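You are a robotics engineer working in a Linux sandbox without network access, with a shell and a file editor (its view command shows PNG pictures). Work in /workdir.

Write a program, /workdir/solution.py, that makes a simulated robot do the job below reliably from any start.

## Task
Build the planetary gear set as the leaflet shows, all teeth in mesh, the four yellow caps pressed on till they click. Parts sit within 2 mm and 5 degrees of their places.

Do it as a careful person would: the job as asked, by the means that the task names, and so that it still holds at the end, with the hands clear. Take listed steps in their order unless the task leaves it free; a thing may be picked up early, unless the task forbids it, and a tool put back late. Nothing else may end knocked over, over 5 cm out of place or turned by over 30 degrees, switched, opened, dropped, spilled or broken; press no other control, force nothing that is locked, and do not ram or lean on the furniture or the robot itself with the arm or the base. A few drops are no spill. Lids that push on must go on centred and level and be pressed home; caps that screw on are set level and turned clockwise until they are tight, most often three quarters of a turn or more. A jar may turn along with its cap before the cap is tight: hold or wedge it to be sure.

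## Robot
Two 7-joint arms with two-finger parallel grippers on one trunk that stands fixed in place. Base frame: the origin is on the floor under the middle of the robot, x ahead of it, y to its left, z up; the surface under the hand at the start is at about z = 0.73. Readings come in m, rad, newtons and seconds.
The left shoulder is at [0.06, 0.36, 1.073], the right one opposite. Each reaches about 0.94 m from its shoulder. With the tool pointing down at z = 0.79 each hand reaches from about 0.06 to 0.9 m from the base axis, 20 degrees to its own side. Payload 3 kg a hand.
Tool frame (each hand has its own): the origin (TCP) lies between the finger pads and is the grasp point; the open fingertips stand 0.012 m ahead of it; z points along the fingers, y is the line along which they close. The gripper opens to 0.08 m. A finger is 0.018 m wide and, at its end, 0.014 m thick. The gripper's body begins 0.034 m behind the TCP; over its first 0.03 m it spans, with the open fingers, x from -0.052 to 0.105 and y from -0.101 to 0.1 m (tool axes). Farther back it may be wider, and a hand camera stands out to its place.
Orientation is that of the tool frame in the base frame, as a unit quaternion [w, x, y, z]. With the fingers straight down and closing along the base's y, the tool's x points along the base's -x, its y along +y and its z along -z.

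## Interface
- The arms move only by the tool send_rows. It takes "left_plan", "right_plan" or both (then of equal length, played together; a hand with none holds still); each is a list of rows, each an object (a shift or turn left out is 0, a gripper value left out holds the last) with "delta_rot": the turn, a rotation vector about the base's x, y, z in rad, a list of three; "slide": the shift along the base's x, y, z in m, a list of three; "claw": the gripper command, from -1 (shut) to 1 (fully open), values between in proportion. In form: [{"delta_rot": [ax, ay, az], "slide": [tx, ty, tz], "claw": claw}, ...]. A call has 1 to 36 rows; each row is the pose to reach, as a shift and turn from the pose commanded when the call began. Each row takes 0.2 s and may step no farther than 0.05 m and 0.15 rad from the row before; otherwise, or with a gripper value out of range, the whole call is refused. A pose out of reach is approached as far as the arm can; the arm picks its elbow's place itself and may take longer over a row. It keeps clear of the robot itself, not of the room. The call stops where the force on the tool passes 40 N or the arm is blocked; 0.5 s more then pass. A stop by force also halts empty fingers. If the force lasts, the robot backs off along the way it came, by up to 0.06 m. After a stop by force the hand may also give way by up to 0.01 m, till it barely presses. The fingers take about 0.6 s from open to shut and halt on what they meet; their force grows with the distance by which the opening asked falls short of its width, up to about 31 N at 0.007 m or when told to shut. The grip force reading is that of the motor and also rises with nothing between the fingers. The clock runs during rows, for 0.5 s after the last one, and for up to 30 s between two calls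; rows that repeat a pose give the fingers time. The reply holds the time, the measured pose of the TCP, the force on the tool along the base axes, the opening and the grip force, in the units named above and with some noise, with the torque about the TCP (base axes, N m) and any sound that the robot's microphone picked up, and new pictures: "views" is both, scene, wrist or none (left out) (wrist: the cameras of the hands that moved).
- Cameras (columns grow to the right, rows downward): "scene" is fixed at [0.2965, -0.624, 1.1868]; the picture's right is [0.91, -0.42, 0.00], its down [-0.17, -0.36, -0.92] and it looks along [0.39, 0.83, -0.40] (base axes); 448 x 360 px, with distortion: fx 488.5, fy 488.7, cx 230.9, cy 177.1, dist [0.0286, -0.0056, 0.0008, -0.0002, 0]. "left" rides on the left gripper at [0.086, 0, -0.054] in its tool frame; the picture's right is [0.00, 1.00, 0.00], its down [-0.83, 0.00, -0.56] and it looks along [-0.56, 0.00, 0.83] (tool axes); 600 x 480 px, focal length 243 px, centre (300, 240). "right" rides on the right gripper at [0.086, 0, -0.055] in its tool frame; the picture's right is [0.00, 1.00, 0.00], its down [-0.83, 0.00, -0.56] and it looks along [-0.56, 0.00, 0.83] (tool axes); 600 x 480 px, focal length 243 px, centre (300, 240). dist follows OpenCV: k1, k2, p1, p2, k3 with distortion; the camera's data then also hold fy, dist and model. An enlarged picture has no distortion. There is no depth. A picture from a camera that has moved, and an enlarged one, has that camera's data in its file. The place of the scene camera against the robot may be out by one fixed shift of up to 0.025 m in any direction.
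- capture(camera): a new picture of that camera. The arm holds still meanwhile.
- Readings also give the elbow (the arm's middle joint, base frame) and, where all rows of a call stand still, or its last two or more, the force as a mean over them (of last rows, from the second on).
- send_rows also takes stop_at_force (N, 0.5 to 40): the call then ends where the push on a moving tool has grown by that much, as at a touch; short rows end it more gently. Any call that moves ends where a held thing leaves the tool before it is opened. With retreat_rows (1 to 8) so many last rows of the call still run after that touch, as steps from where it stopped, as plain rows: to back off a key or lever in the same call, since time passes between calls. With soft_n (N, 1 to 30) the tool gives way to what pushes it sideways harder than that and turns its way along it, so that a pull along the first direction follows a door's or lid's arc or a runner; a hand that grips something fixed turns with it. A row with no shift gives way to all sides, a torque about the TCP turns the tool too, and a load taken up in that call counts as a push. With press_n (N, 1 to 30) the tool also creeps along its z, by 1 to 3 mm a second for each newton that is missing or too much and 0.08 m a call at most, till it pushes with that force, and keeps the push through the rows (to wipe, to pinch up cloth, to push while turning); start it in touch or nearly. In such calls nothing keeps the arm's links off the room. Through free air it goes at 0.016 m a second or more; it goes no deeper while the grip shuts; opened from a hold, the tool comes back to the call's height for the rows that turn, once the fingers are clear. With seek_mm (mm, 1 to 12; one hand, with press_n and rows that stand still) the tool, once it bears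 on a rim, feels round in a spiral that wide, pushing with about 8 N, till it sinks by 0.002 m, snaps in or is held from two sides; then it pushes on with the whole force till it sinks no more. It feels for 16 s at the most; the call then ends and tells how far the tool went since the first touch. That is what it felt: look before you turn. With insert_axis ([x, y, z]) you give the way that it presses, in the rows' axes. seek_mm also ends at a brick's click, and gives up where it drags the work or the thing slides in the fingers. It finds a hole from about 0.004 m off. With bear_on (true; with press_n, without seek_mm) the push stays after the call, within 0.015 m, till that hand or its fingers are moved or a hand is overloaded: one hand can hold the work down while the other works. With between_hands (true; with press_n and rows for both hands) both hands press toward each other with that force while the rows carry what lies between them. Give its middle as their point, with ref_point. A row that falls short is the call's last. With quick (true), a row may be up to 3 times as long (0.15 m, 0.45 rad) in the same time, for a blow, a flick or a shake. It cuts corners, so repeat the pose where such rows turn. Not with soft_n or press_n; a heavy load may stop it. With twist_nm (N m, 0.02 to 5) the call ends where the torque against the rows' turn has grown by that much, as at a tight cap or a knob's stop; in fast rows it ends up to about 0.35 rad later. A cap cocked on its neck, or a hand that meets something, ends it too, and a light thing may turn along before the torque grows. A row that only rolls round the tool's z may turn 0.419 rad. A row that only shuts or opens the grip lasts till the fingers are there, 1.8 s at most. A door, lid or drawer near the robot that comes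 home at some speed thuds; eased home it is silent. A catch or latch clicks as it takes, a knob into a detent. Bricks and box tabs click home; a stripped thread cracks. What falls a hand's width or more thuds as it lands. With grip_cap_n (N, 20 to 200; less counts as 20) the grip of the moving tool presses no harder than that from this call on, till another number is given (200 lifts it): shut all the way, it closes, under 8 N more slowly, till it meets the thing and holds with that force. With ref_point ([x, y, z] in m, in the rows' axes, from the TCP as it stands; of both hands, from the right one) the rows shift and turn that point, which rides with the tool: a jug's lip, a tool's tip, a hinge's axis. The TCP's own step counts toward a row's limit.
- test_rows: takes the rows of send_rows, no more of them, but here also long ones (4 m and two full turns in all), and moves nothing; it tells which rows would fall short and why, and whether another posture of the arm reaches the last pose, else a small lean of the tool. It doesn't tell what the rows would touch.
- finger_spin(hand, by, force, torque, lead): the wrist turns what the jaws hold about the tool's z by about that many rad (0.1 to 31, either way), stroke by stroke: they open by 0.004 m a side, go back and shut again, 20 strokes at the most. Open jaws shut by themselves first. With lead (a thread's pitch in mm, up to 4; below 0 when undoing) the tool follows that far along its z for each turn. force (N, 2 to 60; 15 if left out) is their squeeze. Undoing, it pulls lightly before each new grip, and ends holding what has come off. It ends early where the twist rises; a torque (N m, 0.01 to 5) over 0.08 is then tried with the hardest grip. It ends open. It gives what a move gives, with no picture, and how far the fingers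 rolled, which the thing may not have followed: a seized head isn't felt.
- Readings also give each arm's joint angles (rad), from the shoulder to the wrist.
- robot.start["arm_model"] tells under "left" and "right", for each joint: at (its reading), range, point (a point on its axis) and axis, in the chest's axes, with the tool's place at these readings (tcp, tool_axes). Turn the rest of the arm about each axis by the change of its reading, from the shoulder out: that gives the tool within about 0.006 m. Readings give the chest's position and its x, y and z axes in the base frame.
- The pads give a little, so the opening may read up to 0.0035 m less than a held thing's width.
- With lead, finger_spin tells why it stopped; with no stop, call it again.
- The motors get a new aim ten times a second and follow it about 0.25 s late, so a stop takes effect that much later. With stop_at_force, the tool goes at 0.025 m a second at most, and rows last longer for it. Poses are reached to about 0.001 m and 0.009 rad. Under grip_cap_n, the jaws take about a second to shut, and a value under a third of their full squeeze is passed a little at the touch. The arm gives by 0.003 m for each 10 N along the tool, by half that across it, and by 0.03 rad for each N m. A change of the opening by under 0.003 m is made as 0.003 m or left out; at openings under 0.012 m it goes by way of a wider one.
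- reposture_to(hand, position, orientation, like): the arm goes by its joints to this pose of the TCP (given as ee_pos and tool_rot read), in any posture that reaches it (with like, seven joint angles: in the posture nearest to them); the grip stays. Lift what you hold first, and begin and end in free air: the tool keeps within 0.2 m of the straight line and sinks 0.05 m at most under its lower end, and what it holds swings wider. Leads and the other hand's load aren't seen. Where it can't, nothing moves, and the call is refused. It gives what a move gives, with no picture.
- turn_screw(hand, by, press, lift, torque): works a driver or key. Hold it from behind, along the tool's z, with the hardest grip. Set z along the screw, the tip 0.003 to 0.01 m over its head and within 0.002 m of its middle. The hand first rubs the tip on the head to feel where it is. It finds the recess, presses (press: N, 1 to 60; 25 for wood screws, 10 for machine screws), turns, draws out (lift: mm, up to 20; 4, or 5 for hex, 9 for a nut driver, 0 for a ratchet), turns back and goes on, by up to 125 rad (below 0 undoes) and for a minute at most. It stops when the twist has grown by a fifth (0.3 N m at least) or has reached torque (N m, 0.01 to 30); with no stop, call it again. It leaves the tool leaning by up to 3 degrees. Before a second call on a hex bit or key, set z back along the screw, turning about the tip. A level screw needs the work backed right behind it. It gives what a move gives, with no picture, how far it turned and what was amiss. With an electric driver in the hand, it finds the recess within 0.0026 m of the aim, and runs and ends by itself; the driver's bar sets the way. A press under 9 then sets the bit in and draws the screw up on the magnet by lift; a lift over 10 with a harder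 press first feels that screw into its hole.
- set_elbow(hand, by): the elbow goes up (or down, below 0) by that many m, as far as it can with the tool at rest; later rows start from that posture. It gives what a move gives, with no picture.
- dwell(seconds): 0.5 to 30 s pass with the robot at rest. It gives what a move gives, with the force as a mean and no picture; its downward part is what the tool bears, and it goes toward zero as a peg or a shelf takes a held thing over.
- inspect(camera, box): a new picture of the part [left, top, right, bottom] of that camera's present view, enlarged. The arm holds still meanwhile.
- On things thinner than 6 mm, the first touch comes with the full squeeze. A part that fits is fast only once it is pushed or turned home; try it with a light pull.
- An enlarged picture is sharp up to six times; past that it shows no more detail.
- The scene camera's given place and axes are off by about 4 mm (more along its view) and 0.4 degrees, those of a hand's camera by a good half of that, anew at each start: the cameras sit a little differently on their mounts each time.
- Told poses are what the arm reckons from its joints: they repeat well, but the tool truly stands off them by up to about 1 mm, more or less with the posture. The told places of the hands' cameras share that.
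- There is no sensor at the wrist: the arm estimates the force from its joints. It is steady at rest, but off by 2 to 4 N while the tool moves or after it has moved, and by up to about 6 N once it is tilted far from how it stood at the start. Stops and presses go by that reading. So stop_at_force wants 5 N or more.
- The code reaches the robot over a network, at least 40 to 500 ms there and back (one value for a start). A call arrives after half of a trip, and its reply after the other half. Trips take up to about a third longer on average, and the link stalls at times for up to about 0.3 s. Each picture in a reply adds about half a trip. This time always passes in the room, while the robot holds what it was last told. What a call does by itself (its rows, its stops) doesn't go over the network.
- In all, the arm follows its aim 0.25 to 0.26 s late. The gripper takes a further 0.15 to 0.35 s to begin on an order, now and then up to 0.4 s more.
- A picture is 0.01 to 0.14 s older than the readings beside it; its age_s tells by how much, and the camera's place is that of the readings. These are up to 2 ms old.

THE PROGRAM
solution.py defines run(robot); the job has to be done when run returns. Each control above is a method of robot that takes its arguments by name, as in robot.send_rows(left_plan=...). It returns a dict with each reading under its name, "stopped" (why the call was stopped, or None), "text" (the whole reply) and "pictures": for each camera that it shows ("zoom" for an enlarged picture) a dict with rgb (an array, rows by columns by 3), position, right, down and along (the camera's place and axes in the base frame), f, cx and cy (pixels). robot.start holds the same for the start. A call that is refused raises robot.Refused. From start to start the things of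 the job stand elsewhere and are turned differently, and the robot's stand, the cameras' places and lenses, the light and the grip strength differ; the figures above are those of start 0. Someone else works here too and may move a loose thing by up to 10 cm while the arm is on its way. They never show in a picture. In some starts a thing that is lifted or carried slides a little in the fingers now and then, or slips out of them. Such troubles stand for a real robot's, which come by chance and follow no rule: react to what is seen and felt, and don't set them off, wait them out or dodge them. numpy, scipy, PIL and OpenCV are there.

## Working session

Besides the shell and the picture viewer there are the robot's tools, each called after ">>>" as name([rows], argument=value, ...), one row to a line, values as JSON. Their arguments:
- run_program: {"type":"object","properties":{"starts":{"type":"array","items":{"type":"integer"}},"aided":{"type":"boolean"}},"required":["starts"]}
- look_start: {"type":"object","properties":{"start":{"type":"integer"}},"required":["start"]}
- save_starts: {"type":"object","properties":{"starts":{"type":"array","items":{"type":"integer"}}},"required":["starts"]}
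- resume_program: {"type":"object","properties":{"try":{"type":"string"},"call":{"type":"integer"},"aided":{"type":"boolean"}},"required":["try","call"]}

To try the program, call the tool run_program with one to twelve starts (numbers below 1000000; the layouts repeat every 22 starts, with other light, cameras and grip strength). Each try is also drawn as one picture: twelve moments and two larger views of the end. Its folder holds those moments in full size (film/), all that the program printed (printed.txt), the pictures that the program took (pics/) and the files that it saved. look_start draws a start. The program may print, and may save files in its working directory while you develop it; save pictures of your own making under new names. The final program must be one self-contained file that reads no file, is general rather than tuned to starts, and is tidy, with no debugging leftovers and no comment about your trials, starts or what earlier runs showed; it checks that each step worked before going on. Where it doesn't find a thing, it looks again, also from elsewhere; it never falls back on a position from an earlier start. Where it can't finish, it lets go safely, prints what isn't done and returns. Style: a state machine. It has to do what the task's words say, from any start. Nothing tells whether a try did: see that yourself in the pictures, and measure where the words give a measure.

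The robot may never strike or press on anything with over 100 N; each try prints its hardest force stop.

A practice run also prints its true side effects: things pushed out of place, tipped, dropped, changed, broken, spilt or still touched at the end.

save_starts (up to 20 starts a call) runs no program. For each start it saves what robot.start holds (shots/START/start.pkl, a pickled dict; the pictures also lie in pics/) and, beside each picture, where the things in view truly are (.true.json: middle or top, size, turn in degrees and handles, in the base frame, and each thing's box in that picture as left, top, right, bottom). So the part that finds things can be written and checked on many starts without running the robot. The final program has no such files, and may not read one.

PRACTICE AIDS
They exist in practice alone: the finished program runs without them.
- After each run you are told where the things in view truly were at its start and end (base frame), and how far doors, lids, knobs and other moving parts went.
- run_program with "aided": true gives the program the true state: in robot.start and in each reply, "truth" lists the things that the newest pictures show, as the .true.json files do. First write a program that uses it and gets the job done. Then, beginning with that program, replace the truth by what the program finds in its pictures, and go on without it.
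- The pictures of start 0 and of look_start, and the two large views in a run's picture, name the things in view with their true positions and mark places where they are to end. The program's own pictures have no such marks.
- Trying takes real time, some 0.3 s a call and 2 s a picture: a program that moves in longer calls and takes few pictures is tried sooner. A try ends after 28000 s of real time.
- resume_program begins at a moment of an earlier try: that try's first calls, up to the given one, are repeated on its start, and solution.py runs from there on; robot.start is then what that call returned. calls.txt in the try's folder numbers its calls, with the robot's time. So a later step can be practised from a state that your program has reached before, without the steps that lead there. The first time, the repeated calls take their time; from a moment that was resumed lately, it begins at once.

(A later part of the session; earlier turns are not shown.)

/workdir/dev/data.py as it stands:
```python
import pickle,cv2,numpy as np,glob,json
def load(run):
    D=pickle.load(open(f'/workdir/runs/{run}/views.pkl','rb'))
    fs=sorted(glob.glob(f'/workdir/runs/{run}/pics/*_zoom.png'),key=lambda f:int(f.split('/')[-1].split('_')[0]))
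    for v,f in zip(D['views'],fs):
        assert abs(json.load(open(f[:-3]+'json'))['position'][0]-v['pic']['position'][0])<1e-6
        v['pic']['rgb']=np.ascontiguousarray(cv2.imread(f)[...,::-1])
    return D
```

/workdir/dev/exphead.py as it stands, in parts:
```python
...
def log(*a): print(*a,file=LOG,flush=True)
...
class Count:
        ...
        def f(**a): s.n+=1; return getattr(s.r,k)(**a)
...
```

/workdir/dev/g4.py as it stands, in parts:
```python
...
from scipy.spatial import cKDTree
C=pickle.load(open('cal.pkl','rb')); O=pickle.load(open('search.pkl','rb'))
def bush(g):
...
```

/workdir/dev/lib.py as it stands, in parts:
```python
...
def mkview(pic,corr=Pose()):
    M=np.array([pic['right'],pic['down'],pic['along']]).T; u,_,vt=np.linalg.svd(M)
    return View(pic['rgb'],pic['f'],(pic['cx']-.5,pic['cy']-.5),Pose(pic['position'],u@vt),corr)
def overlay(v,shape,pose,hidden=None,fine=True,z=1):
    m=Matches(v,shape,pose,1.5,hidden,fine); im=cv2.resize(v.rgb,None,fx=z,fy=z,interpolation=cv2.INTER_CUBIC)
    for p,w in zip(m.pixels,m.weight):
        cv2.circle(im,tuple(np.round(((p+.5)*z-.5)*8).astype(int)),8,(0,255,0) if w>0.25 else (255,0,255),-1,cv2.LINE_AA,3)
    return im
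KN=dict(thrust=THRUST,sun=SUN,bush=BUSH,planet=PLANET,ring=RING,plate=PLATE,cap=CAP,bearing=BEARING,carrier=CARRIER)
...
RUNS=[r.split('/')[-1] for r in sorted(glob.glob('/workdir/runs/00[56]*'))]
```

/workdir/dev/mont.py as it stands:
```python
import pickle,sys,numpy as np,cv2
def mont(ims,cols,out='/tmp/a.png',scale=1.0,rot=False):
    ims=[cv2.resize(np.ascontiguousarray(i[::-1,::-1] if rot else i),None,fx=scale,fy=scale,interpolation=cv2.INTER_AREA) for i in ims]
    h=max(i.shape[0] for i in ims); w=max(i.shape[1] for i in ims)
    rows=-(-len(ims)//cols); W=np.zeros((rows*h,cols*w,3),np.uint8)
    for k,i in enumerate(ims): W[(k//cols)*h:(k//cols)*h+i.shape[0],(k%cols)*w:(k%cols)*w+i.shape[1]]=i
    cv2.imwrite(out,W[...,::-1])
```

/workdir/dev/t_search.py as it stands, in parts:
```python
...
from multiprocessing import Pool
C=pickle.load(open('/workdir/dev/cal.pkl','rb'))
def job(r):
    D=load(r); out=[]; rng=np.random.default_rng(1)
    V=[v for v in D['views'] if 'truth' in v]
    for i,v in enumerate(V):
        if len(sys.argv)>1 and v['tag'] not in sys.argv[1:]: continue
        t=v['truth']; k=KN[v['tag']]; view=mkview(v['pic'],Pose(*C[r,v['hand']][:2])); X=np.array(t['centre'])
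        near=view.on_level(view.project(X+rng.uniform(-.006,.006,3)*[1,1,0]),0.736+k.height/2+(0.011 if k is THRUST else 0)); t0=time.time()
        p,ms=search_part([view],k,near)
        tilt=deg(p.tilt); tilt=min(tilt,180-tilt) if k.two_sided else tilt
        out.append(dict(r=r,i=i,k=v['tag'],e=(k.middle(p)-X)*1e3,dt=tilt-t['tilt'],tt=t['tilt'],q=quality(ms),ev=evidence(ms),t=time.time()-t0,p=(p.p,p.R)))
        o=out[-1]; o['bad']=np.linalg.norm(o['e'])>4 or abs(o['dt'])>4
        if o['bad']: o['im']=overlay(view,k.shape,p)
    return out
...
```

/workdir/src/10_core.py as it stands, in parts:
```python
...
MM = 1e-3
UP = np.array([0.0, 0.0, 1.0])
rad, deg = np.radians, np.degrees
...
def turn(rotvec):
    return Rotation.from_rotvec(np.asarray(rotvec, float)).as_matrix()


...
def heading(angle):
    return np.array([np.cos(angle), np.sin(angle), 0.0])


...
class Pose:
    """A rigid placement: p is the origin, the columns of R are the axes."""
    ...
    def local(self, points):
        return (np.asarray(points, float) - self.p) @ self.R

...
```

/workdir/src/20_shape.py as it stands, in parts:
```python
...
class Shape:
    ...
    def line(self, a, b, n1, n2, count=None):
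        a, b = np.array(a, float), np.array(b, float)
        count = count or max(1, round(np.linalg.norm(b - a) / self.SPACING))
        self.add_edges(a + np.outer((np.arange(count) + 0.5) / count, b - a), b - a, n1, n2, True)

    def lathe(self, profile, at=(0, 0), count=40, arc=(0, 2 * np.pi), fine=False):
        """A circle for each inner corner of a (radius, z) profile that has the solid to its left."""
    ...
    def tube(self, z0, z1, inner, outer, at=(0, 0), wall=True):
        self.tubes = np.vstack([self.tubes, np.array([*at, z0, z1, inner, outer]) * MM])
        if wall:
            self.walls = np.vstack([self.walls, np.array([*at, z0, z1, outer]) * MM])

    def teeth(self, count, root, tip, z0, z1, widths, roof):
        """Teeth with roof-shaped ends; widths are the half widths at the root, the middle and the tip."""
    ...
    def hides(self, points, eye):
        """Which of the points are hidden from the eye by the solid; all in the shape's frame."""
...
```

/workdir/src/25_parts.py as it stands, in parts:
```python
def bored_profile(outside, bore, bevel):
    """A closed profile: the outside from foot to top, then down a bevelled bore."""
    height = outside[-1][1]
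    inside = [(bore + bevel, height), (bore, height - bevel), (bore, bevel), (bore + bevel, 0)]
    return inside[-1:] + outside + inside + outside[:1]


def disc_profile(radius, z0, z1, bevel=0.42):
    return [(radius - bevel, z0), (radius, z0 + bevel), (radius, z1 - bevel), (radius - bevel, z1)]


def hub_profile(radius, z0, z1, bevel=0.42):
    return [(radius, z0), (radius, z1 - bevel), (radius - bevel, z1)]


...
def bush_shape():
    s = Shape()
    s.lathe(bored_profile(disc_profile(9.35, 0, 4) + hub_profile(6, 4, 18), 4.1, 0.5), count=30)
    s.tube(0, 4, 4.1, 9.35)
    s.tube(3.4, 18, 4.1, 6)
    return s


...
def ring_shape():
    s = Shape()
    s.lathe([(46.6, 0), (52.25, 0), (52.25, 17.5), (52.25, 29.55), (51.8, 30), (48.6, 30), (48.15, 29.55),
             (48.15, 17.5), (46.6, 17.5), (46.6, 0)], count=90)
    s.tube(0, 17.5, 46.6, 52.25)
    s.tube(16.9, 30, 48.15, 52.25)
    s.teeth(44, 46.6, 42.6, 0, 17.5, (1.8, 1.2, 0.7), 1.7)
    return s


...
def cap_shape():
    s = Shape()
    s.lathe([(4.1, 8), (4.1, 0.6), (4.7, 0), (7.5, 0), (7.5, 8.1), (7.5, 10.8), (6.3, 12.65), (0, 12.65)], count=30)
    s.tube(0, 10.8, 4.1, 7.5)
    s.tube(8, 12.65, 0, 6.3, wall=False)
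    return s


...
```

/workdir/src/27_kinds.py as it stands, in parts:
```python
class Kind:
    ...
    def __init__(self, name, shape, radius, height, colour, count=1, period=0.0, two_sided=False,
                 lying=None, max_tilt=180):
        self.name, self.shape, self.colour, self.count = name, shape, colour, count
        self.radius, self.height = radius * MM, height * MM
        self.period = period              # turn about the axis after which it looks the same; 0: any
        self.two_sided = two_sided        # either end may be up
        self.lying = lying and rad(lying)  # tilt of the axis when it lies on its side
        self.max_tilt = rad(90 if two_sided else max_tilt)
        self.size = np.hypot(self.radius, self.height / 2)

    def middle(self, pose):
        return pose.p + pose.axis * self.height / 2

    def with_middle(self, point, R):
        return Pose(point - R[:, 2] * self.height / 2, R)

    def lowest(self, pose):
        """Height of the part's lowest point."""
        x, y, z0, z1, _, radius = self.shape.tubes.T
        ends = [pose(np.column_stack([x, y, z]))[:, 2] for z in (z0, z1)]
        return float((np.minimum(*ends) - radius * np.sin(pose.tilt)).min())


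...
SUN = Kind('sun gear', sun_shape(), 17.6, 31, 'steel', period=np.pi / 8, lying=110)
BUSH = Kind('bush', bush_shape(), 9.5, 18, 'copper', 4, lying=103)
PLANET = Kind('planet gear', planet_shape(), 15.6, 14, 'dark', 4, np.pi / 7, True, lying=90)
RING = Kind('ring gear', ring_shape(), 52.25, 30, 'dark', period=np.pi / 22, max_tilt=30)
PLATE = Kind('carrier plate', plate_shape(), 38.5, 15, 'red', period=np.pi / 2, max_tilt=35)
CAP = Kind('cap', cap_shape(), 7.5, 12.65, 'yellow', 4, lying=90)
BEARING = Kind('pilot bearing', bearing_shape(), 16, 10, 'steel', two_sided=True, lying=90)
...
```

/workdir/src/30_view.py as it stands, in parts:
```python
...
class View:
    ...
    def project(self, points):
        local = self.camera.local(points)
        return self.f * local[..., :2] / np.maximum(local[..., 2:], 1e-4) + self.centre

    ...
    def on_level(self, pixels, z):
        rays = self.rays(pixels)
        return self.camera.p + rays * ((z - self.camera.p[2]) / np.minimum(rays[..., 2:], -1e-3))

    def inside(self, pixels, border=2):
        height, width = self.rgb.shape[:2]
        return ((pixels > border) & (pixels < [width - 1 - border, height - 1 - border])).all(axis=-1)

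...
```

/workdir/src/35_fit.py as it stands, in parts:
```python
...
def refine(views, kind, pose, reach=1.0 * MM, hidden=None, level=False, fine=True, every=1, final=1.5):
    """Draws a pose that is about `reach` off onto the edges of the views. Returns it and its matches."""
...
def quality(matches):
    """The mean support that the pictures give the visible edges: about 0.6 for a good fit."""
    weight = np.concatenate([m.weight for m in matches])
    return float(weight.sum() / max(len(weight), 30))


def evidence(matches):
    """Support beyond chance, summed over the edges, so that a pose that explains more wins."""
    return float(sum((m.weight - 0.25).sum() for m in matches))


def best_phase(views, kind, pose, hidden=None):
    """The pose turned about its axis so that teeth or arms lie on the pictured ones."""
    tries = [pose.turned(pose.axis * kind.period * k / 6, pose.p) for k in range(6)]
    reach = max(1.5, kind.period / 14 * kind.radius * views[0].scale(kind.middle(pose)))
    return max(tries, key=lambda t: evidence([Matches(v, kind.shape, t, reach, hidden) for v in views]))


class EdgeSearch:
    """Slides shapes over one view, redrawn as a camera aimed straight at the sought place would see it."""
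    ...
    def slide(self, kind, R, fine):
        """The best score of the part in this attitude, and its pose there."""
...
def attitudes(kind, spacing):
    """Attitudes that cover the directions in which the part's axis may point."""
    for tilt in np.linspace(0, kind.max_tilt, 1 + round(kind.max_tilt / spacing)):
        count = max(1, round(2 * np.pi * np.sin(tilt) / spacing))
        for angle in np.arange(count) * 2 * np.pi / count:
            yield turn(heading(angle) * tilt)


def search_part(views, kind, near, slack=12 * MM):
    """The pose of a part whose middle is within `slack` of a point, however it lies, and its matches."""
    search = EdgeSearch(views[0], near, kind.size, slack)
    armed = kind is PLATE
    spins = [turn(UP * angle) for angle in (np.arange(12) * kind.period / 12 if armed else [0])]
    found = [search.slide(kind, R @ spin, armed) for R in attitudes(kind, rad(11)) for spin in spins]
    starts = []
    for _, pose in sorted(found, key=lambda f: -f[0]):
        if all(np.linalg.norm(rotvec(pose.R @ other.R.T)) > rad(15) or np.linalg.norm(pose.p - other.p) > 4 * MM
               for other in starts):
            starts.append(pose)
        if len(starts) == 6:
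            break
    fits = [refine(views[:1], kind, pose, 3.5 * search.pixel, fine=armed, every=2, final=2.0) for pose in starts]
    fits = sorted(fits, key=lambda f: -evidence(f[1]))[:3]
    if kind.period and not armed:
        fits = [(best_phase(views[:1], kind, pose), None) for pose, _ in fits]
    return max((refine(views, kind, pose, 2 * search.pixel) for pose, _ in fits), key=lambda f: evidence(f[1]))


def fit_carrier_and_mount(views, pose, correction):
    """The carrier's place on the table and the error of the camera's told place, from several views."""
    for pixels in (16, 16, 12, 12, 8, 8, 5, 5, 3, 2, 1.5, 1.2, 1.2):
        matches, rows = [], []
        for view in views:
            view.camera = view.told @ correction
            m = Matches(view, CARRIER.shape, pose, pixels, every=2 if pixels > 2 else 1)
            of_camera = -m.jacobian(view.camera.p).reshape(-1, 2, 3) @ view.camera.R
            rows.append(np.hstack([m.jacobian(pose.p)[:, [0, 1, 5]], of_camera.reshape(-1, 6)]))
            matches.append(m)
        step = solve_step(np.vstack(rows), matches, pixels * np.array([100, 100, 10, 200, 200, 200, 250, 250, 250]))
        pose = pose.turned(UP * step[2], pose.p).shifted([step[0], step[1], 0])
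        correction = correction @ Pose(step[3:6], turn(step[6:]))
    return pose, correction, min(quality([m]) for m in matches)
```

View /tmp/a.png

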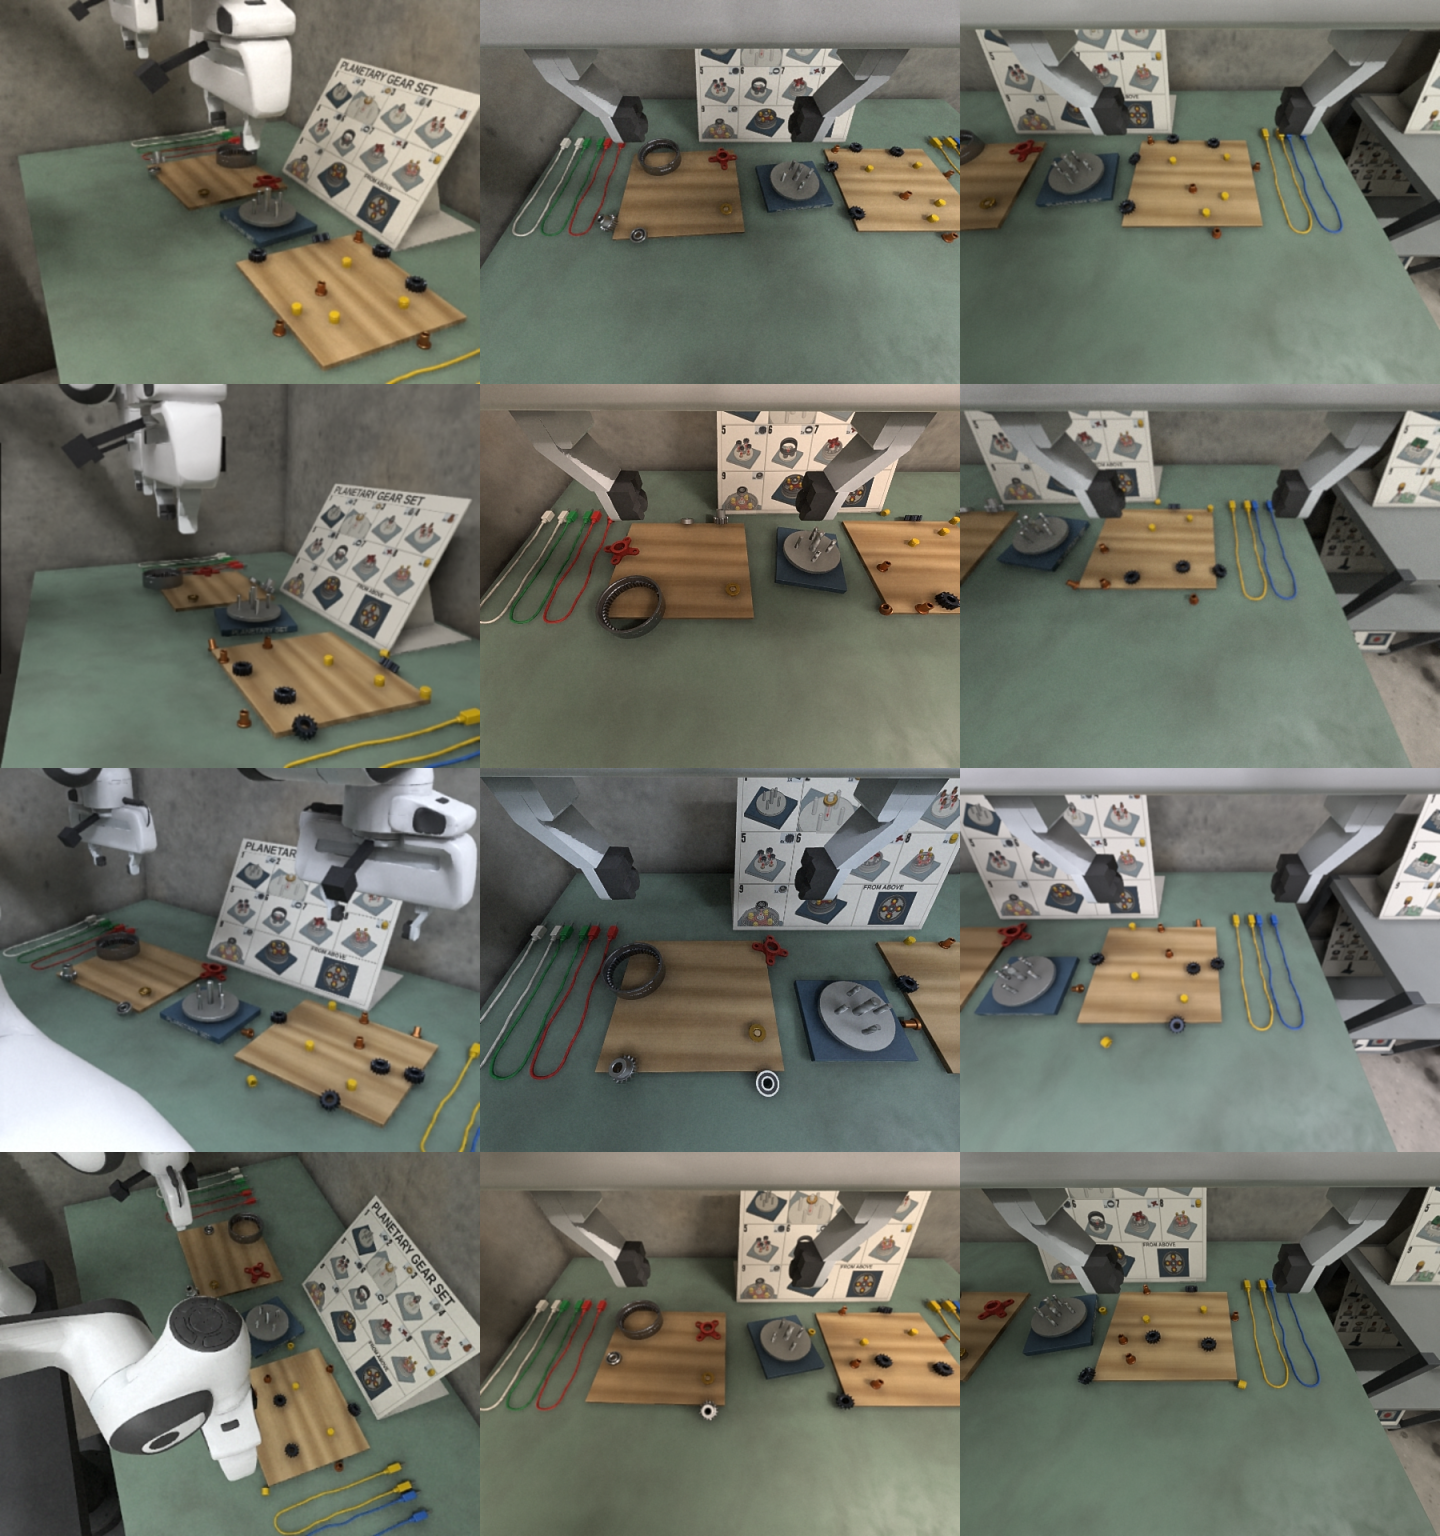

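```bash
cd /workdir && python3 - <<'E'
import re
s=open('src/25_parts.py').read()
s=s.replace("""    s.lathe(bored_profile(disc_profile(9.35, 0, 4) + hub_profile(6, 4, 18), 4.1, 0.5), count=30)
    s.tube(0, 4, 4.1, 9.35)
    s.tube(3.4, 18, 4.1, 6)
""","""    s.lathe(bored_profile(disc_profile(9.52, 0, 4.1) + hub_profile(6.22, 4.1, 18.55), 4.12, 0.45), count=30)
    s.tube(0, 4.1, 4.12, 9.52)
    s.tube(3.5, 18.55, 4.12, 6.22)
""")
s=s.replace("""    s.lathe([(46.6, 0), (52.25, 0), (52.25, 17.5), (52.25, 29.55), (51.8, 30), (48.6, 30), (48.15, 29.55),
             (48.15, 17.5), (46.6, 17.5), (46.6, 0)], count=90)
    s.tube(0, 17.5, 46.6, 52.25)
    s.tube(16.9, 30, 48.15, 52.25)
    s.teeth(44, 46.6, 42.6, 0, 17.5, (1.8, 1.2, 0.7), 1.7)
""","""    s.lathe([(46.7, 0), (52, 0), (52, 16.7), (52, 29.4), (51.65, 29.75), (48.5, 29.75), (48.15, 29.4),
             (48.15, 16.3), (46.7, 16.3), (46.7, 0)], count=90)
    s.tube(0, 16.3, 46.7, 52)
    s.tube(15.7, 29.75, 48.15, 52)
    s.teeth(44, 46.7, 42.5, 0, 18, (1.8, 1.2, 0.7), 1.7)
""")
s=s.replace("""    s.lathe([(4.1, 8), (4.1, 0.6), (4.7, 0), (7.5, 0), (7.5, 8.1), (7.5, 10.8), (6.3, 12.65), (0, 12.65)], count=30)
    s.tube(0, 10.8, 4.1, 7.5)
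    s.tube(8, 12.65, 0, 6.3, wall=False)
""","""    s.lathe([(4.12, 8), (4.12, 0.63), (4.75, 0), (7.15, 0), (7.5, 0.35), (7.5, 8.25), (7.5, 11), (6.3, 13), (0, 13)],
            count=30)
    s.tube(0, 11, 4.12, 7.5)
    s.tube(8, 13, 0, 6.3, wall=False)
""")
open('src/25_parts.py','w').write(s)
s=open('src/27_kinds.py').read()
s=s.replace("9.5, 18, 'copper'","9.52, 18.55, 'copper'").replace("52.25, 30, 'dark'","52, 29.75, 'dark'").replace("7.5, 12.65,","7.5, 13,")
open('src/27_kinds.py','w').write(s)
E
cd dev && time python3 t_search.py
```

```text
thrust 24 bad 0 e [-0.06  0.28  0.26] [0.61 0.49 0.28] dt 0.13 q [0.68 0.7  0.74] t 0.2
sun 24 bad 0 e [-0.12  0.01  0.2 ] [0.65 0.55 0.46] dt 0.23 q [0.56 0.6  0.66] t 0.4
bush 96 bad 0 e [-0.49  0.09  0.06] [0.59 0.63 0.6 ] dt 0.22 q [0.51 0.6  0.7 ] t 0.3
planet 96 bad 6 e [-0.61 -0.04  0.43] [0.69 0.66 0.3 ] dt 0.39 q [0.5  0.57 0.64] t 0.2
ring 24 bad 2 e [ 0.29 -0.07 -0.37] [0.74 0.49 0.27] dt 0.21 q [0.5  0.56 0.61] t 0.4
plate 24 bad 0 e [0.22 0.01 0.17] [0.61 0.44 0.28] dt 0.13 q [0.65 0.67 0.71] t 0.4
cap 48 bad 2 e [-0.55  0.06  0.58] [0.72 0.71 0.43] dt 0.24 q [0.7  0.74 0.78] t 0.3
bearing 24 bad 0 e [-0.13  0.16  0.36] [0.78 0.28 0.36] dt 0.27 q [0.55 0.7  0.78] t 0.3
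006_start11 4 ring [ 6.26  0.12 -3.31] 9 7 q 0.38
006_start14 5 ring [ 6.64 -2.4  -1.94] 0 7 q 0.37
006_start14 23 planet [ -4.93 -10.74   1.04] 34 44 q 0.24
006_start17 19 planet [-4.33 -1.36 -1.98] 27 26 q 0.34
006_start4 24 planet [  3.04  -2.64 -11.66] 37 20 q 0.24
006_start4 25 planet [ -5.03 -10.13   3.27] 37 35 q 0.26
006_start4 28 cap [ 0.67 -0.72 -0.84] 90 10 q 0.49
006_start4 29 cap [-6.24 -4.37  4.92] 90 -1 q 0.55
006_start6 26 planet [-5.72  7.5  -0.66] 32 54 q 0.33
006_start6 27 planet [-3.8   0.18 -1.04] 32 13 q 0.45
real	0m58.824s
user	1m49.578s
sys	0m3.359s
```

View /tmp/a.png

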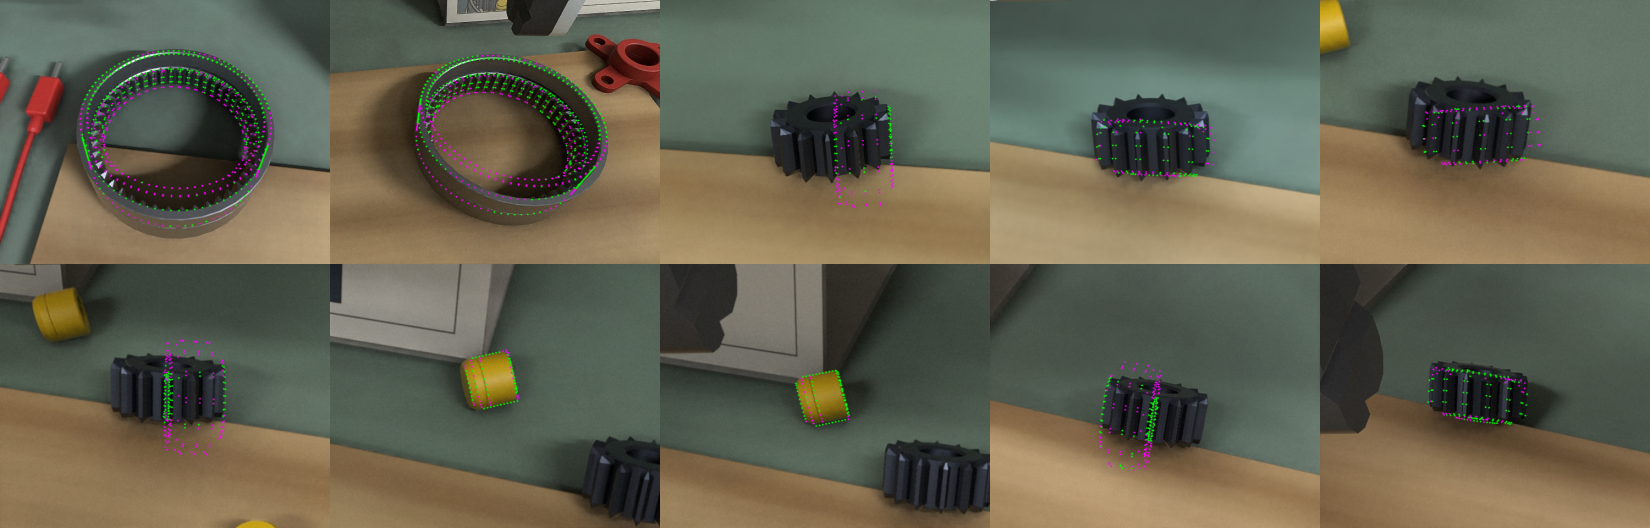

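```bash
cd /workdir && python3 - <<'E'
s=open('src/35_fit.py').read()
a=s.index("def search_part"); b=s.index("def fit_carrier_and_mount")
s=s[:a]+'''def distinct(found, count):
    """The best few of some scored poses that differ from each other."""
    poses = []
    for _, pose in sorted(found, key=lambda f: -f[0]):
        if all(pose.axis @ other.axis < np.cos(rad(4)) or np.linalg.norm(pose.p - other.p) > 3 * MM
               for other in poses):
            poses.append(pose)
        if len(poses) == count:
            break
    return poses


def search_part(view, kind, near, slack=12 * MM, hidden=None):
    """The pose of a part whose middle is within `slack` of a point, however it lies, and its matches."""
    search = EdgeSearch(view, near, kind.size, slack)
    spins = [turn(UP * kind.period * k / kind.phases) for k in range(kind.phases)]
    fine = kind.phases > 1

    def slide_all(Rs):
        return [search.slide(kind, R @ spin, fine) for R in Rs for spin in spins]

    def best_fit(poses):
        fits = [refine([view], kind, pose, 3.5 * search.pixel, hidden, fine=fine, every=2, final=2.0) for pose in poses]
        poses = [pose for pose, _ in sorted(fits, key=lambda f: -evidence(f[1]))[:3]]
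        if kind.period:
            poses = [best_phase([view], kind, pose, hidden) for pose in poses]
        return [refine([view], kind, pose, 2 * search.pixel, hidden) for pose in poses]

    found = slide_all(attitudes(kind, rad(11)))
    nudges = [turn(heading(k * np.pi / 3) * rad(5)) for k in range(6)]
    found += [search.slide(kind, nudge @ pose.R, fine) for pose in distinct(found, 6) for nudge in nudges]
    fits = best_fit(distinct(found, 8))
    pose, _ = max(fits, key=lambda f: evidence(f[1]))
    if kind.max_tilt > np.pi / 2:
        fits += best_fit([kind.end_for_end(pose)])
    return max(fits, key=lambda f: evidence(f[1]))


'''+s[b:]
open('src/35_fit.py','w').write(s)
s=open('src/27_kinds.py').read()
s=s.replace("lying=None, max_tilt=180):","lying=None, max_tilt=180, phases=1):")
s=s.replace("        self.two_sided =","        self.phases = phases              # how many turns within a period a search tries\n        self.two_sided =")
s=s.replace("    def lowest(",'''    def end_for_end(self, pose):
        return self.with_middle(self.middle(pose), pose.R * [1, -1, -1])

    def lowest(''')
s=s.replace("np.pi / 7, True, lying=90)","np.pi / 7, True, lying=90, phases=4)").replace("max_tilt=35)","max_tilt=35, phases=12)")
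open('src/27_kinds.py','w').write(s)
E
cd dev && sed -i 's/search_part(\[view\],k,near)/search_part(view,k,near)/' t_search.py && time python3 t_search.py
```

```text
thrust 24 bad 0 e [-0.06  0.28  0.27] [0.62 0.49 0.29] dt 0.13 q [0.68 0.69 0.74] t 0.3
sun 24 bad 0 e [-0.12  0.01  0.2 ] [0.65 0.55 0.46] dt 0.23 q [0.55 0.6  0.66] t 0.5
bush 96 bad 1 e [-0.49  0.09  0.07] [0.59 0.63 0.6 ] dt 0.22 q [0.51 0.61 0.7 ] t 0.4
planet 96 bad 0 e [-0.65 -0.03  0.42] [0.72 0.65 0.31] dt 0.41 q [0.48 0.56 0.63] t 0.6
ring 24 bad 0 e [ 0.35 -0.06 -0.34] [0.74 0.48 0.25] dt 0.21 q [0.52 0.56 0.61] t 0.4
plate 24 bad 0 e [0.22 0.01 0.17] [0.61 0.44 0.28] dt 0.13 q [0.65 0.67 0.71] t 0.6
cap 48 bad 1 e [-0.55  0.06  0.57] [0.71 0.7  0.44] dt 0.24 q [0.56 0.74 0.78] t 0.3
bearing 24 bad 0 e [-0.13  0.17  0.39] [0.79 0.28 0.35] dt 0.21 q [0.7  0.71 0.78] t 0.3
006_start17 11 bush [-3.6  -1.45  4.29] 103 3 q 0.53
006_start4 29 cap [-6.25 -4.37  4.93] 90 -1 q 0.54
real	1m24.377s
user	2m39.577s
sys	0m3.254s
```

```bash
cd /workdir/dev && cat > t1.py <<'E'
from lib import *
C=pickle.load(open('/workdir/dev/cal.pkl','rb'))
ims=[]
for r,i in (('006_start17',11),('006_start4',29),('006_start4',28)):
    D=load(r); v=[v for v in D['views'] if 'truth' in v][i]; k=KN[v['tag']]; view=mkview(v['pic'],Pose(*C[r,v['hand']][:2])); X=np.array(v['truth']['centre'])
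    near=view.on_level(view.project(X),0.736+k.height/2)
    p,ms=search_part(view,k,near); print((k.middle(p)-X)*1e3,quality(ms),evidence(ms),p.axis)
    c=view.project(X).astype(int); cut=lambda im: im[max(0,2*c[1]-240):2*c[1]+240,max(0,2*c[0]-240):2*c[0]+240]
    ims.append(cut(overlay(view,k.shape,p,z=2)))
    for q in (p,k.end_for_end(p)):
        q,ms=refine([view],k,k.with_middle(view.on_level(view.project(k.middle(p)),X[2]),q.R),1*MM); print('  ',(k.middle(q)-X)*1e3,quality(ms),evidence(ms),q.axis)
        ims.append(cut(overlay(view,k.shape,q,z=2)))
mont(ims,3,rot=True,scale=.8)
E
python3 t1.py
```

```text
[-3.55 -1.41  4.21] 0.5306268032621432 44.05840811215647 [ 0.06 -0.96 -0.27]
   [-0.43  0.75 -0.66] 0.5638429609500578 59.31631961956093 [ 0.04 -0.97 -0.23]
   [-5.56 -2.35  7.73] 0.33620099807112974 12.32674272417156 [-0.05  0.96  0.27]
[-6.25 -4.37  4.93] 0.544179841571522 27.947084949294606 [-0.53  0.85  0.01]
   [-2.91 -2.22  1.93] 0.5238242901341024 26.01330756273973 [-0.53  0.85  0.  ]
   [-1.63 -1.4   0.61] 0.4116417037928214 15.355961860318034 [ 0.51 -0.86  0.01]
[-0.63  0.27 -0.1 ] 0.5588942727126569 29.96274445312772 [-0.51  0.86 -0.  ]
   [-0.64  0.27 -0.1 ] 0.5590237908543919 29.975307712876017 [-0.51  0.86 -0.  ]
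   [-1.65 -0.18  1.25] 0.32759412414586875 10.475206759692277 [ 0.49 -0.87  0.01]
```

View /tmp/a.png

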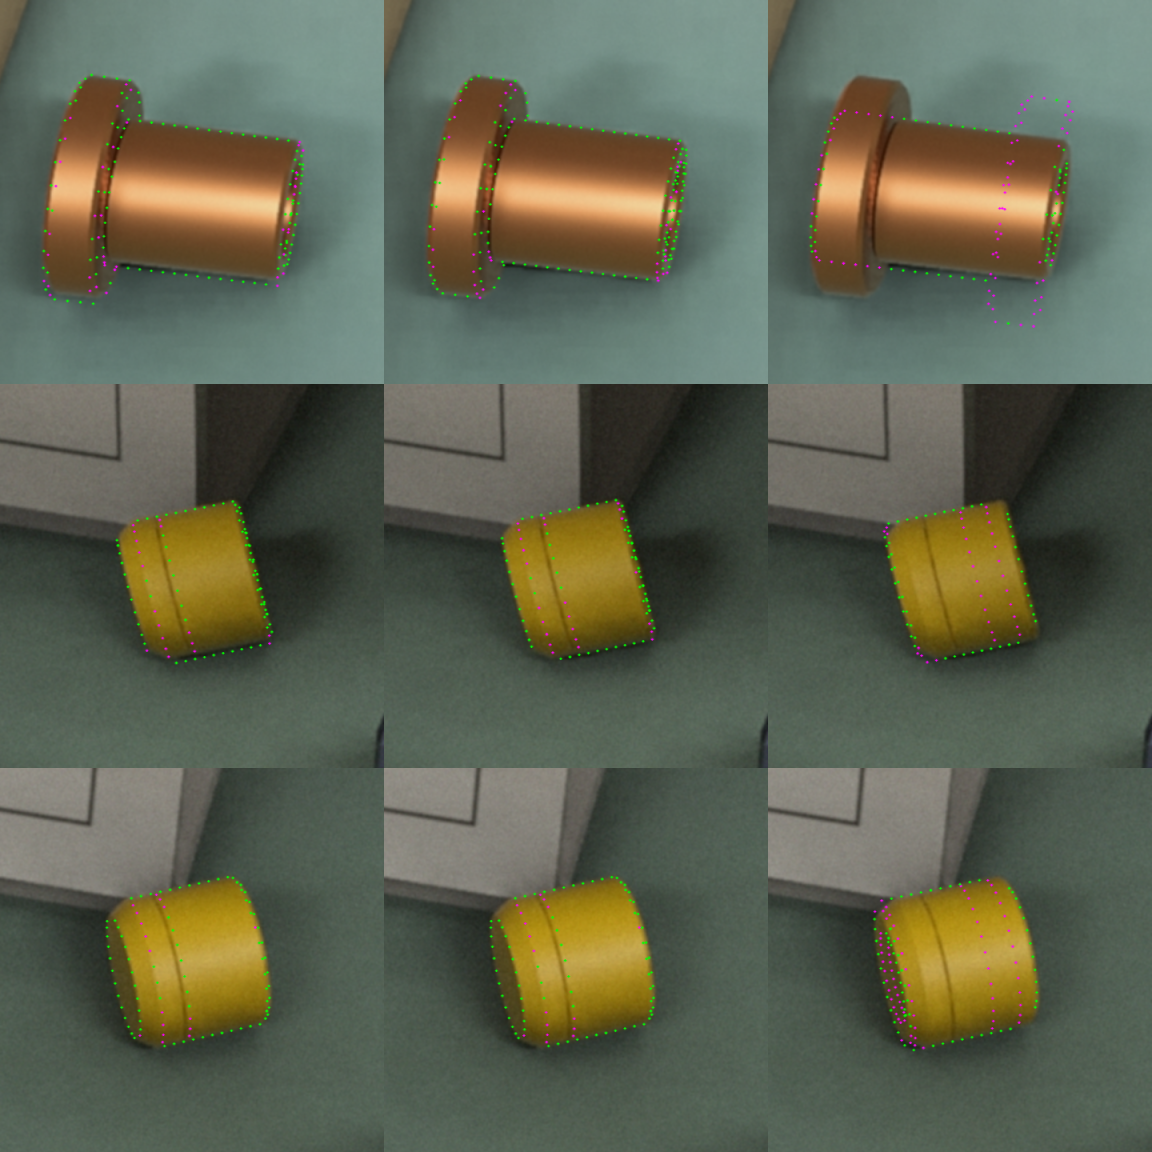

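```bash
cd /workdir/dev && cat > t2.py <<'E'
from lib import *
C=pickle.load(open('/workdir/dev/cal.pkl','rb'))
O=pickle.load(open('search.pkl','rb'))
import matplotlib; matplotlib.use('Agg'); import matplotlib.pyplot as plt
fig,ax=plt.subplots(2,2,figsize=(15,12)); rng=np.random.default_rng(0)
def feat(rgb):
    L=np.log(rgb.astype(np.float32)+6); return np.dstack([L[...,0]-L[...,1],L[...,2]-L[...,1],L.mean(2)])
S={}
for r in RUNS:
    D=load(r); T=[v for v in D['views'] if 'truth' in v]
    parts=[(KN[o['k']],Pose(*o['p'])) for o in O if o['r']==r and o['i']%2==0]
    for hand in ('left','right'):
        V=[mkview(v['pic'],Pose(*C[r,hand][:2])) for v in D['views'] if v['tag']=='survey' and v['hand']==hand]
        refs=[]
        for v in V:
            F=feat(cv2.GaussianBlur(v.rgb,(0,0),1))
            g=(F[...,0]<-0.08)&(F[...,1]<0.1)&(F[...,2]>3.8); ref=np.median(F[g],0); refs.append(ref); F-=ref
            S.setdefault('all',[]).append(F.reshape(-1,3)[rng.integers(0,480*600,300)])
            for k,p in parts:
                pts=p(k.shape.edge[:,0]); px=v.project(pts)
                if not v.inside(px).all(): continue
                gx,gy=np.meshgrid(np.arange(px[:,0].min(),px[:,0].max()),np.arange(px[:,1].min(),px[:,1].max())); g=np.stack([gx,gy],-1).reshape(-1,2); g=g[rng.integers(0,len(g),60)]
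                far=v.on_level(g,.72); h=k.shape.hides(p.local(far),p.local(v.camera.p)); g=g[h].round().astype(int)
                S.setdefault(k.name,[]).append(F[g[:,1],g[:,0]])
        print(r,hand,np.mean(refs,0),np.std(refs,0))
cols=dict(zip(['all']+[k.name for k in KINDS],['lightgreen','olive','gray','chocolate','navy','black','red','gold','cyan']))
for n,c in cols.items():
    X=np.concatenate(S[n]); print(n,np.percentile(X,[10,50,90],axis=0).T.round(2).tolist()); X=X[rng.integers(0,len(X),12000 if n=='all' else 700)]
    ax[0,0].plot(X[:,0],X[:,1],'.',c=c,ms=2); ax[0,1].plot(X[:,0],X[:,2],'.',c=c,ms=2); ax[1,0].plot(X[:,1],X[:,2],'.',c=c,ms=2)
X=np.concatenate(S['all']); ax[1,1].hist2d(X[:,0],X[:,1],100,norm=matplotlib.colors.LogNorm())
for a in ax.ravel(): a.grid()
plt.tight_layout(); plt.savefig('/tmp/a.png',dpi=85)
E
python3 t2.py
```

```text
Traceback (most recent call last):
  File "/workdir/dev/t2.py", line 4, in <module>
    import matplotlib; matplotlib.use('Agg'); import matplotlib.pyplot as plt
    ^^^^^^^^^^^^^^^^^
ModuleNotFoundError: No module named 'matplotlib'
```

```bash
cd /workdir/dev && python3 - <<'E'
s=open('t2.py').read()
s=s.replace("import matplotlib; matplotlib.use('Agg'); import matplotlib.pyplot as plt\n","").replace("fig,ax=plt.subplots(2,2,figsize=(15,12)); ","")
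s=s[:s.index("cols=dict")]+'''
cols=dict(zip(['all']+[k.name for k in KINDS],[(120,230,120),(128,128,0),(128,128,128),(210,105,30),(0,0,200),(0,0,0),(255,0,0),(255,215,0),(0,220,220)]))
ims=[np.full((600,600,3),255,np.uint8) for _ in range(2)]
f=lambda a,b:(int((a+.6)*250),int(600-(b+2.4)*180))
for im in ims:
    for a in np.arange(-.5,2,.5): cv2.line(im,f(a,-3),f(a,2),(200,200,200))
    for b in np.arange(-2,1,.5): cv2.line(im,f(-1,b),f(2,b),(200,200,200) if b else (0,0,0))
for n,c in cols.items():
    X=np.concatenate(S[n]); print(n,np.percentile(X,[10,50,90],axis=0).T.astype(float).round(2).tolist()); X=X[rng.integers(0,len(X),12000 if n=='all' else 700)]
    for x in X: cv2.circle(ims[0],f(x[0],x[1]),1,c,-1); cv2.circle(ims[1],f(x[0],x[2]),1,c,-1)
mont(ims,2)
'''
open('t2.py','w').write(s)
E
python3 t2.py
```

```text
005_start0 left [-0.12 -0.11  4.64] [0.  0.  0.1]
005_start0 right [-0.13 -0.13  4.85] [0.   0.   0.03]
005_start1 left [-0.17 -0.09  4.75] [0.   0.   0.09]
005_start1 right [-0.14 -0.1   4.98] [0.01 0.01 0.04]
005_start5 left [-0.17 -0.04  4.5 ] [0.   0.   0.09]
005_start5 right [-0.12 -0.05  4.87] [0.01 0.01 0.06]
005_start7 left [-0.12 -0.12  4.48] [0.05 0.14 0.12]
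005_start7 right [-0.13 -0.13  4.66] [0.01 0.   0.05]
006_start10 left [-0.11 -0.11  4.54] [0.   0.   0.07]
006_start10 right [-0.12 -0.11  4.84] [0.01 0.   0.06]
006_start11 left [-0.15 -0.07  4.71] [0.   0.   0.08]
006_start11 right [-0.14 -0.08  4.84] [0.01 0.01 0.11]
006_start13 left [-0.13 -0.09  4.48] [0.   0.   0.06]
006_start13 right [-0.13 -0.09  4.83] [0.01 0.   0.07]
006_start14 left [-0.13 -0.12  4.69] [0.   0.   0.05]
006_start14 right [-0.15 -0.12  4.73] [0.01 0.01 0.07]
006_start17 left [-0.19 -0.06  4.82] [0.   0.   0.07]
006_start17 right [-0.18 -0.05  4.93] [0.01 0.01 0.09]
006_start18 left [-0.09 -0.12  4.55] [0.01 0.1  0.14]
006_start18 right [-0.1  -0.15  4.77] [0.01 0.   0.06]
006_start4 left [-0.26 -0.11  4.2 ] [0.19 0.28 0.07]
006_start4 right [-0.13 -0.11  4.68] [0.01 0.   0.1 ]
006_start6 left [-0.14 -0.15  4.6 ] [0.13 0.11 0.16]
006_start6 right [-0.12 -0.09  4.89] [0.   0.   0.05]
all [[-0.02, 0.03, 0.34], [-0.24, -0.0, 0.06], [-0.38, 0.03, 0.32]]
thrust ring [[0.37, 0.41, 0.49], [-0.92, -0.75, -0.5], [-0.64, -0.38, 0.06]]
sun gear [[0.07, 0.15, 0.32], [-0.19, 0.03, 0.12], [-0.69, -0.13, 0.34]]
bush [[0.41, 0.63, 0.84], [-0.75, -0.46, -0.25], [-1.19, -0.66, -0.16]]
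planet gear [[0.02, 0.09, 0.28], [-0.12, 0.16, 0.24], [-1.63, -1.02, -0.46]]
ring gear [[0.07, 0.19, 0.36], [-0.24, 0.01, 0.14], [-1.18, -0.49, 0.0]]
carrier plate [[0.88, 1.15, 1.29], [-0.25, -0.08, -0.0], [-1.25, -0.61, -0.25]]
cap [[0.28, 0.32, 0.38], [-1.56, -1.25, -0.63], [-0.7, -0.15, 0.14]]
pilot bearing [[0.11, 0.15, 0.36], [-0.18, 0.08, 0.23], [-0.72, -0.17, 0.44]]
```

View /tmp/a.png

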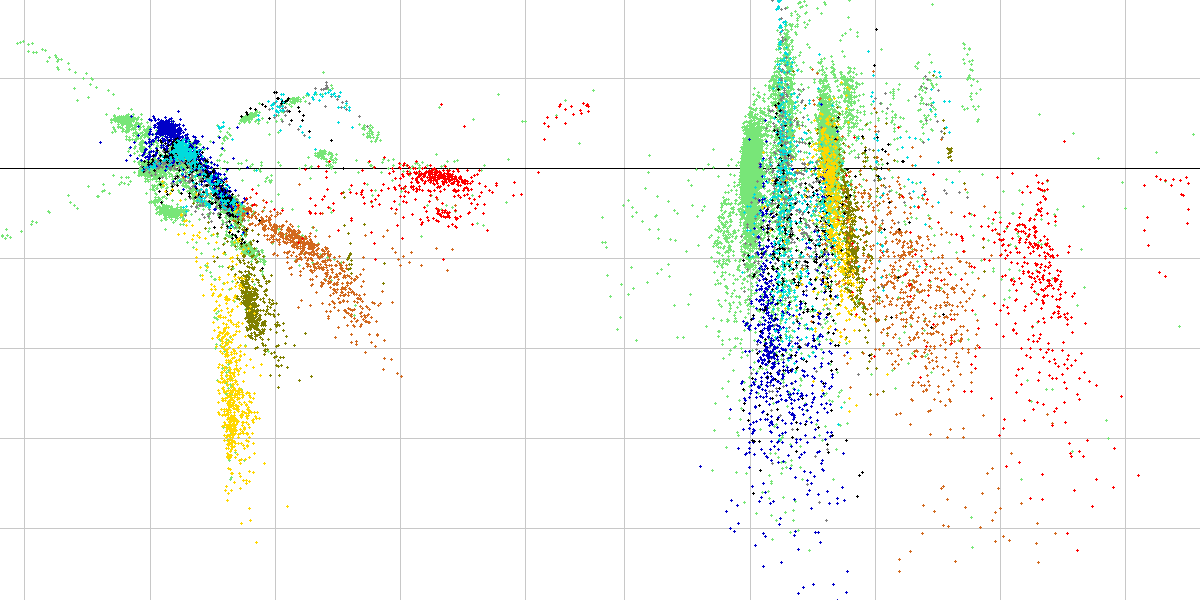

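```bash
cd /workdir/dev && cat > t3.py <<'E'
from lib import *
C=pickle.load(open('/workdir/dev/cal.pkl','rb'))
def feat(rgb):
    L=np.log(cv2.GaussianBlur(rgb.astype(np.float32),(0,0),.8)+6); return np.dstack([L[...,0]-L[...,1],L[...,2]-L[...,1]])
P=dict(table=(0,0,.04,.05),wood=(.33,-.26,.05,.08),brass=(.42,-.75,.08,.18),yellow=(.32,-1.3,.08,.3),copper=(.65,-.48,.15,.2),red=(1.15,-.1,.25,.15),grey=(.15,.06,.06,.1),blue=(-.3,.4,.2,.15),other=(0,0,3,3))
COL=np.array([(60,140,90),(220,190,140),(128,128,0),(255,230,0),(210,105,30),(255,0,0),(128,128,128),(0,0,255),(255,0,255),(0,0,0)],np.uint8)
T=np.array(list(P.values()),np.float32)
def label(F): return np.argmin((((F[...,None,:]-T[:,:2])/T[:,2:])**2).sum(-1)+2*np.log(T[:,2:].prod(1)),-1).astype(np.uint8)
X,Y=np.meshgrid(np.arange(1.1,.3,-.001),np.arange(.8,-.7,-.001),indexing='ij'); G=np.dstack([X,Y,0*X+.739])
ims=[]
for r in sys.argv[1:]:
    D=load(r); n=r.split('start')[1]; S=pickle.load(open(f'/workdir/shots/{n}/start.pkl','rb'))
    ref={h:np.median(feat(S['pictures'][h]['rgb'][:120,200:400]).reshape(-1,2),0) for h in ('left','right')}; print(ref)
    best=np.zeros(X.shape); L=np.full(X.shape,9,np.uint8); RGB=np.zeros(X.shape+(3,),np.uint8)
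    for h,v,lim in [(h,mkview(S['pictures'][h]),300) for h in ref]+[(v['hand'],mkview(v['pic'],Pose(*C[r,v['hand']][:2])),450) for v in D['views'] if v['tag']=='survey']:
        px=v.project(G).astype(np.float32); d=G-v.camera.p; q=v.inside(px)*(px[...,1]<lim)*v.f*-d[...,2]/(d**2).sum(-1); m=q>best; best[m]=q[m]
        L[m]=cv2.remap(label(feat(v.rgb)-ref[h]),px,None,cv2.INTER_NEAREST)[m]; RGB[m]=cv2.remap(v.rgb,px,None,cv2.INTER_LINEAR)[m]
    ims+=[RGB,COL[L]]
mont(ims,2,scale=.62)
E
python3 t3.py 005_start5 006_start4 006_start18
```

```text
{'left': array([-0.17, -0.03], dtype=float32), 'right': array([-0.11, -0.04], dtype=float32)}
{'left': array([-0.03, -0.17], dtype=float32), 'right': array([-0.11, -0.1 ], dtype=float32)}
{'left': array([-0.07, -0.18], dtype=float32), 'right': array([ 0.18, -0.32], dtype=float32)}
```

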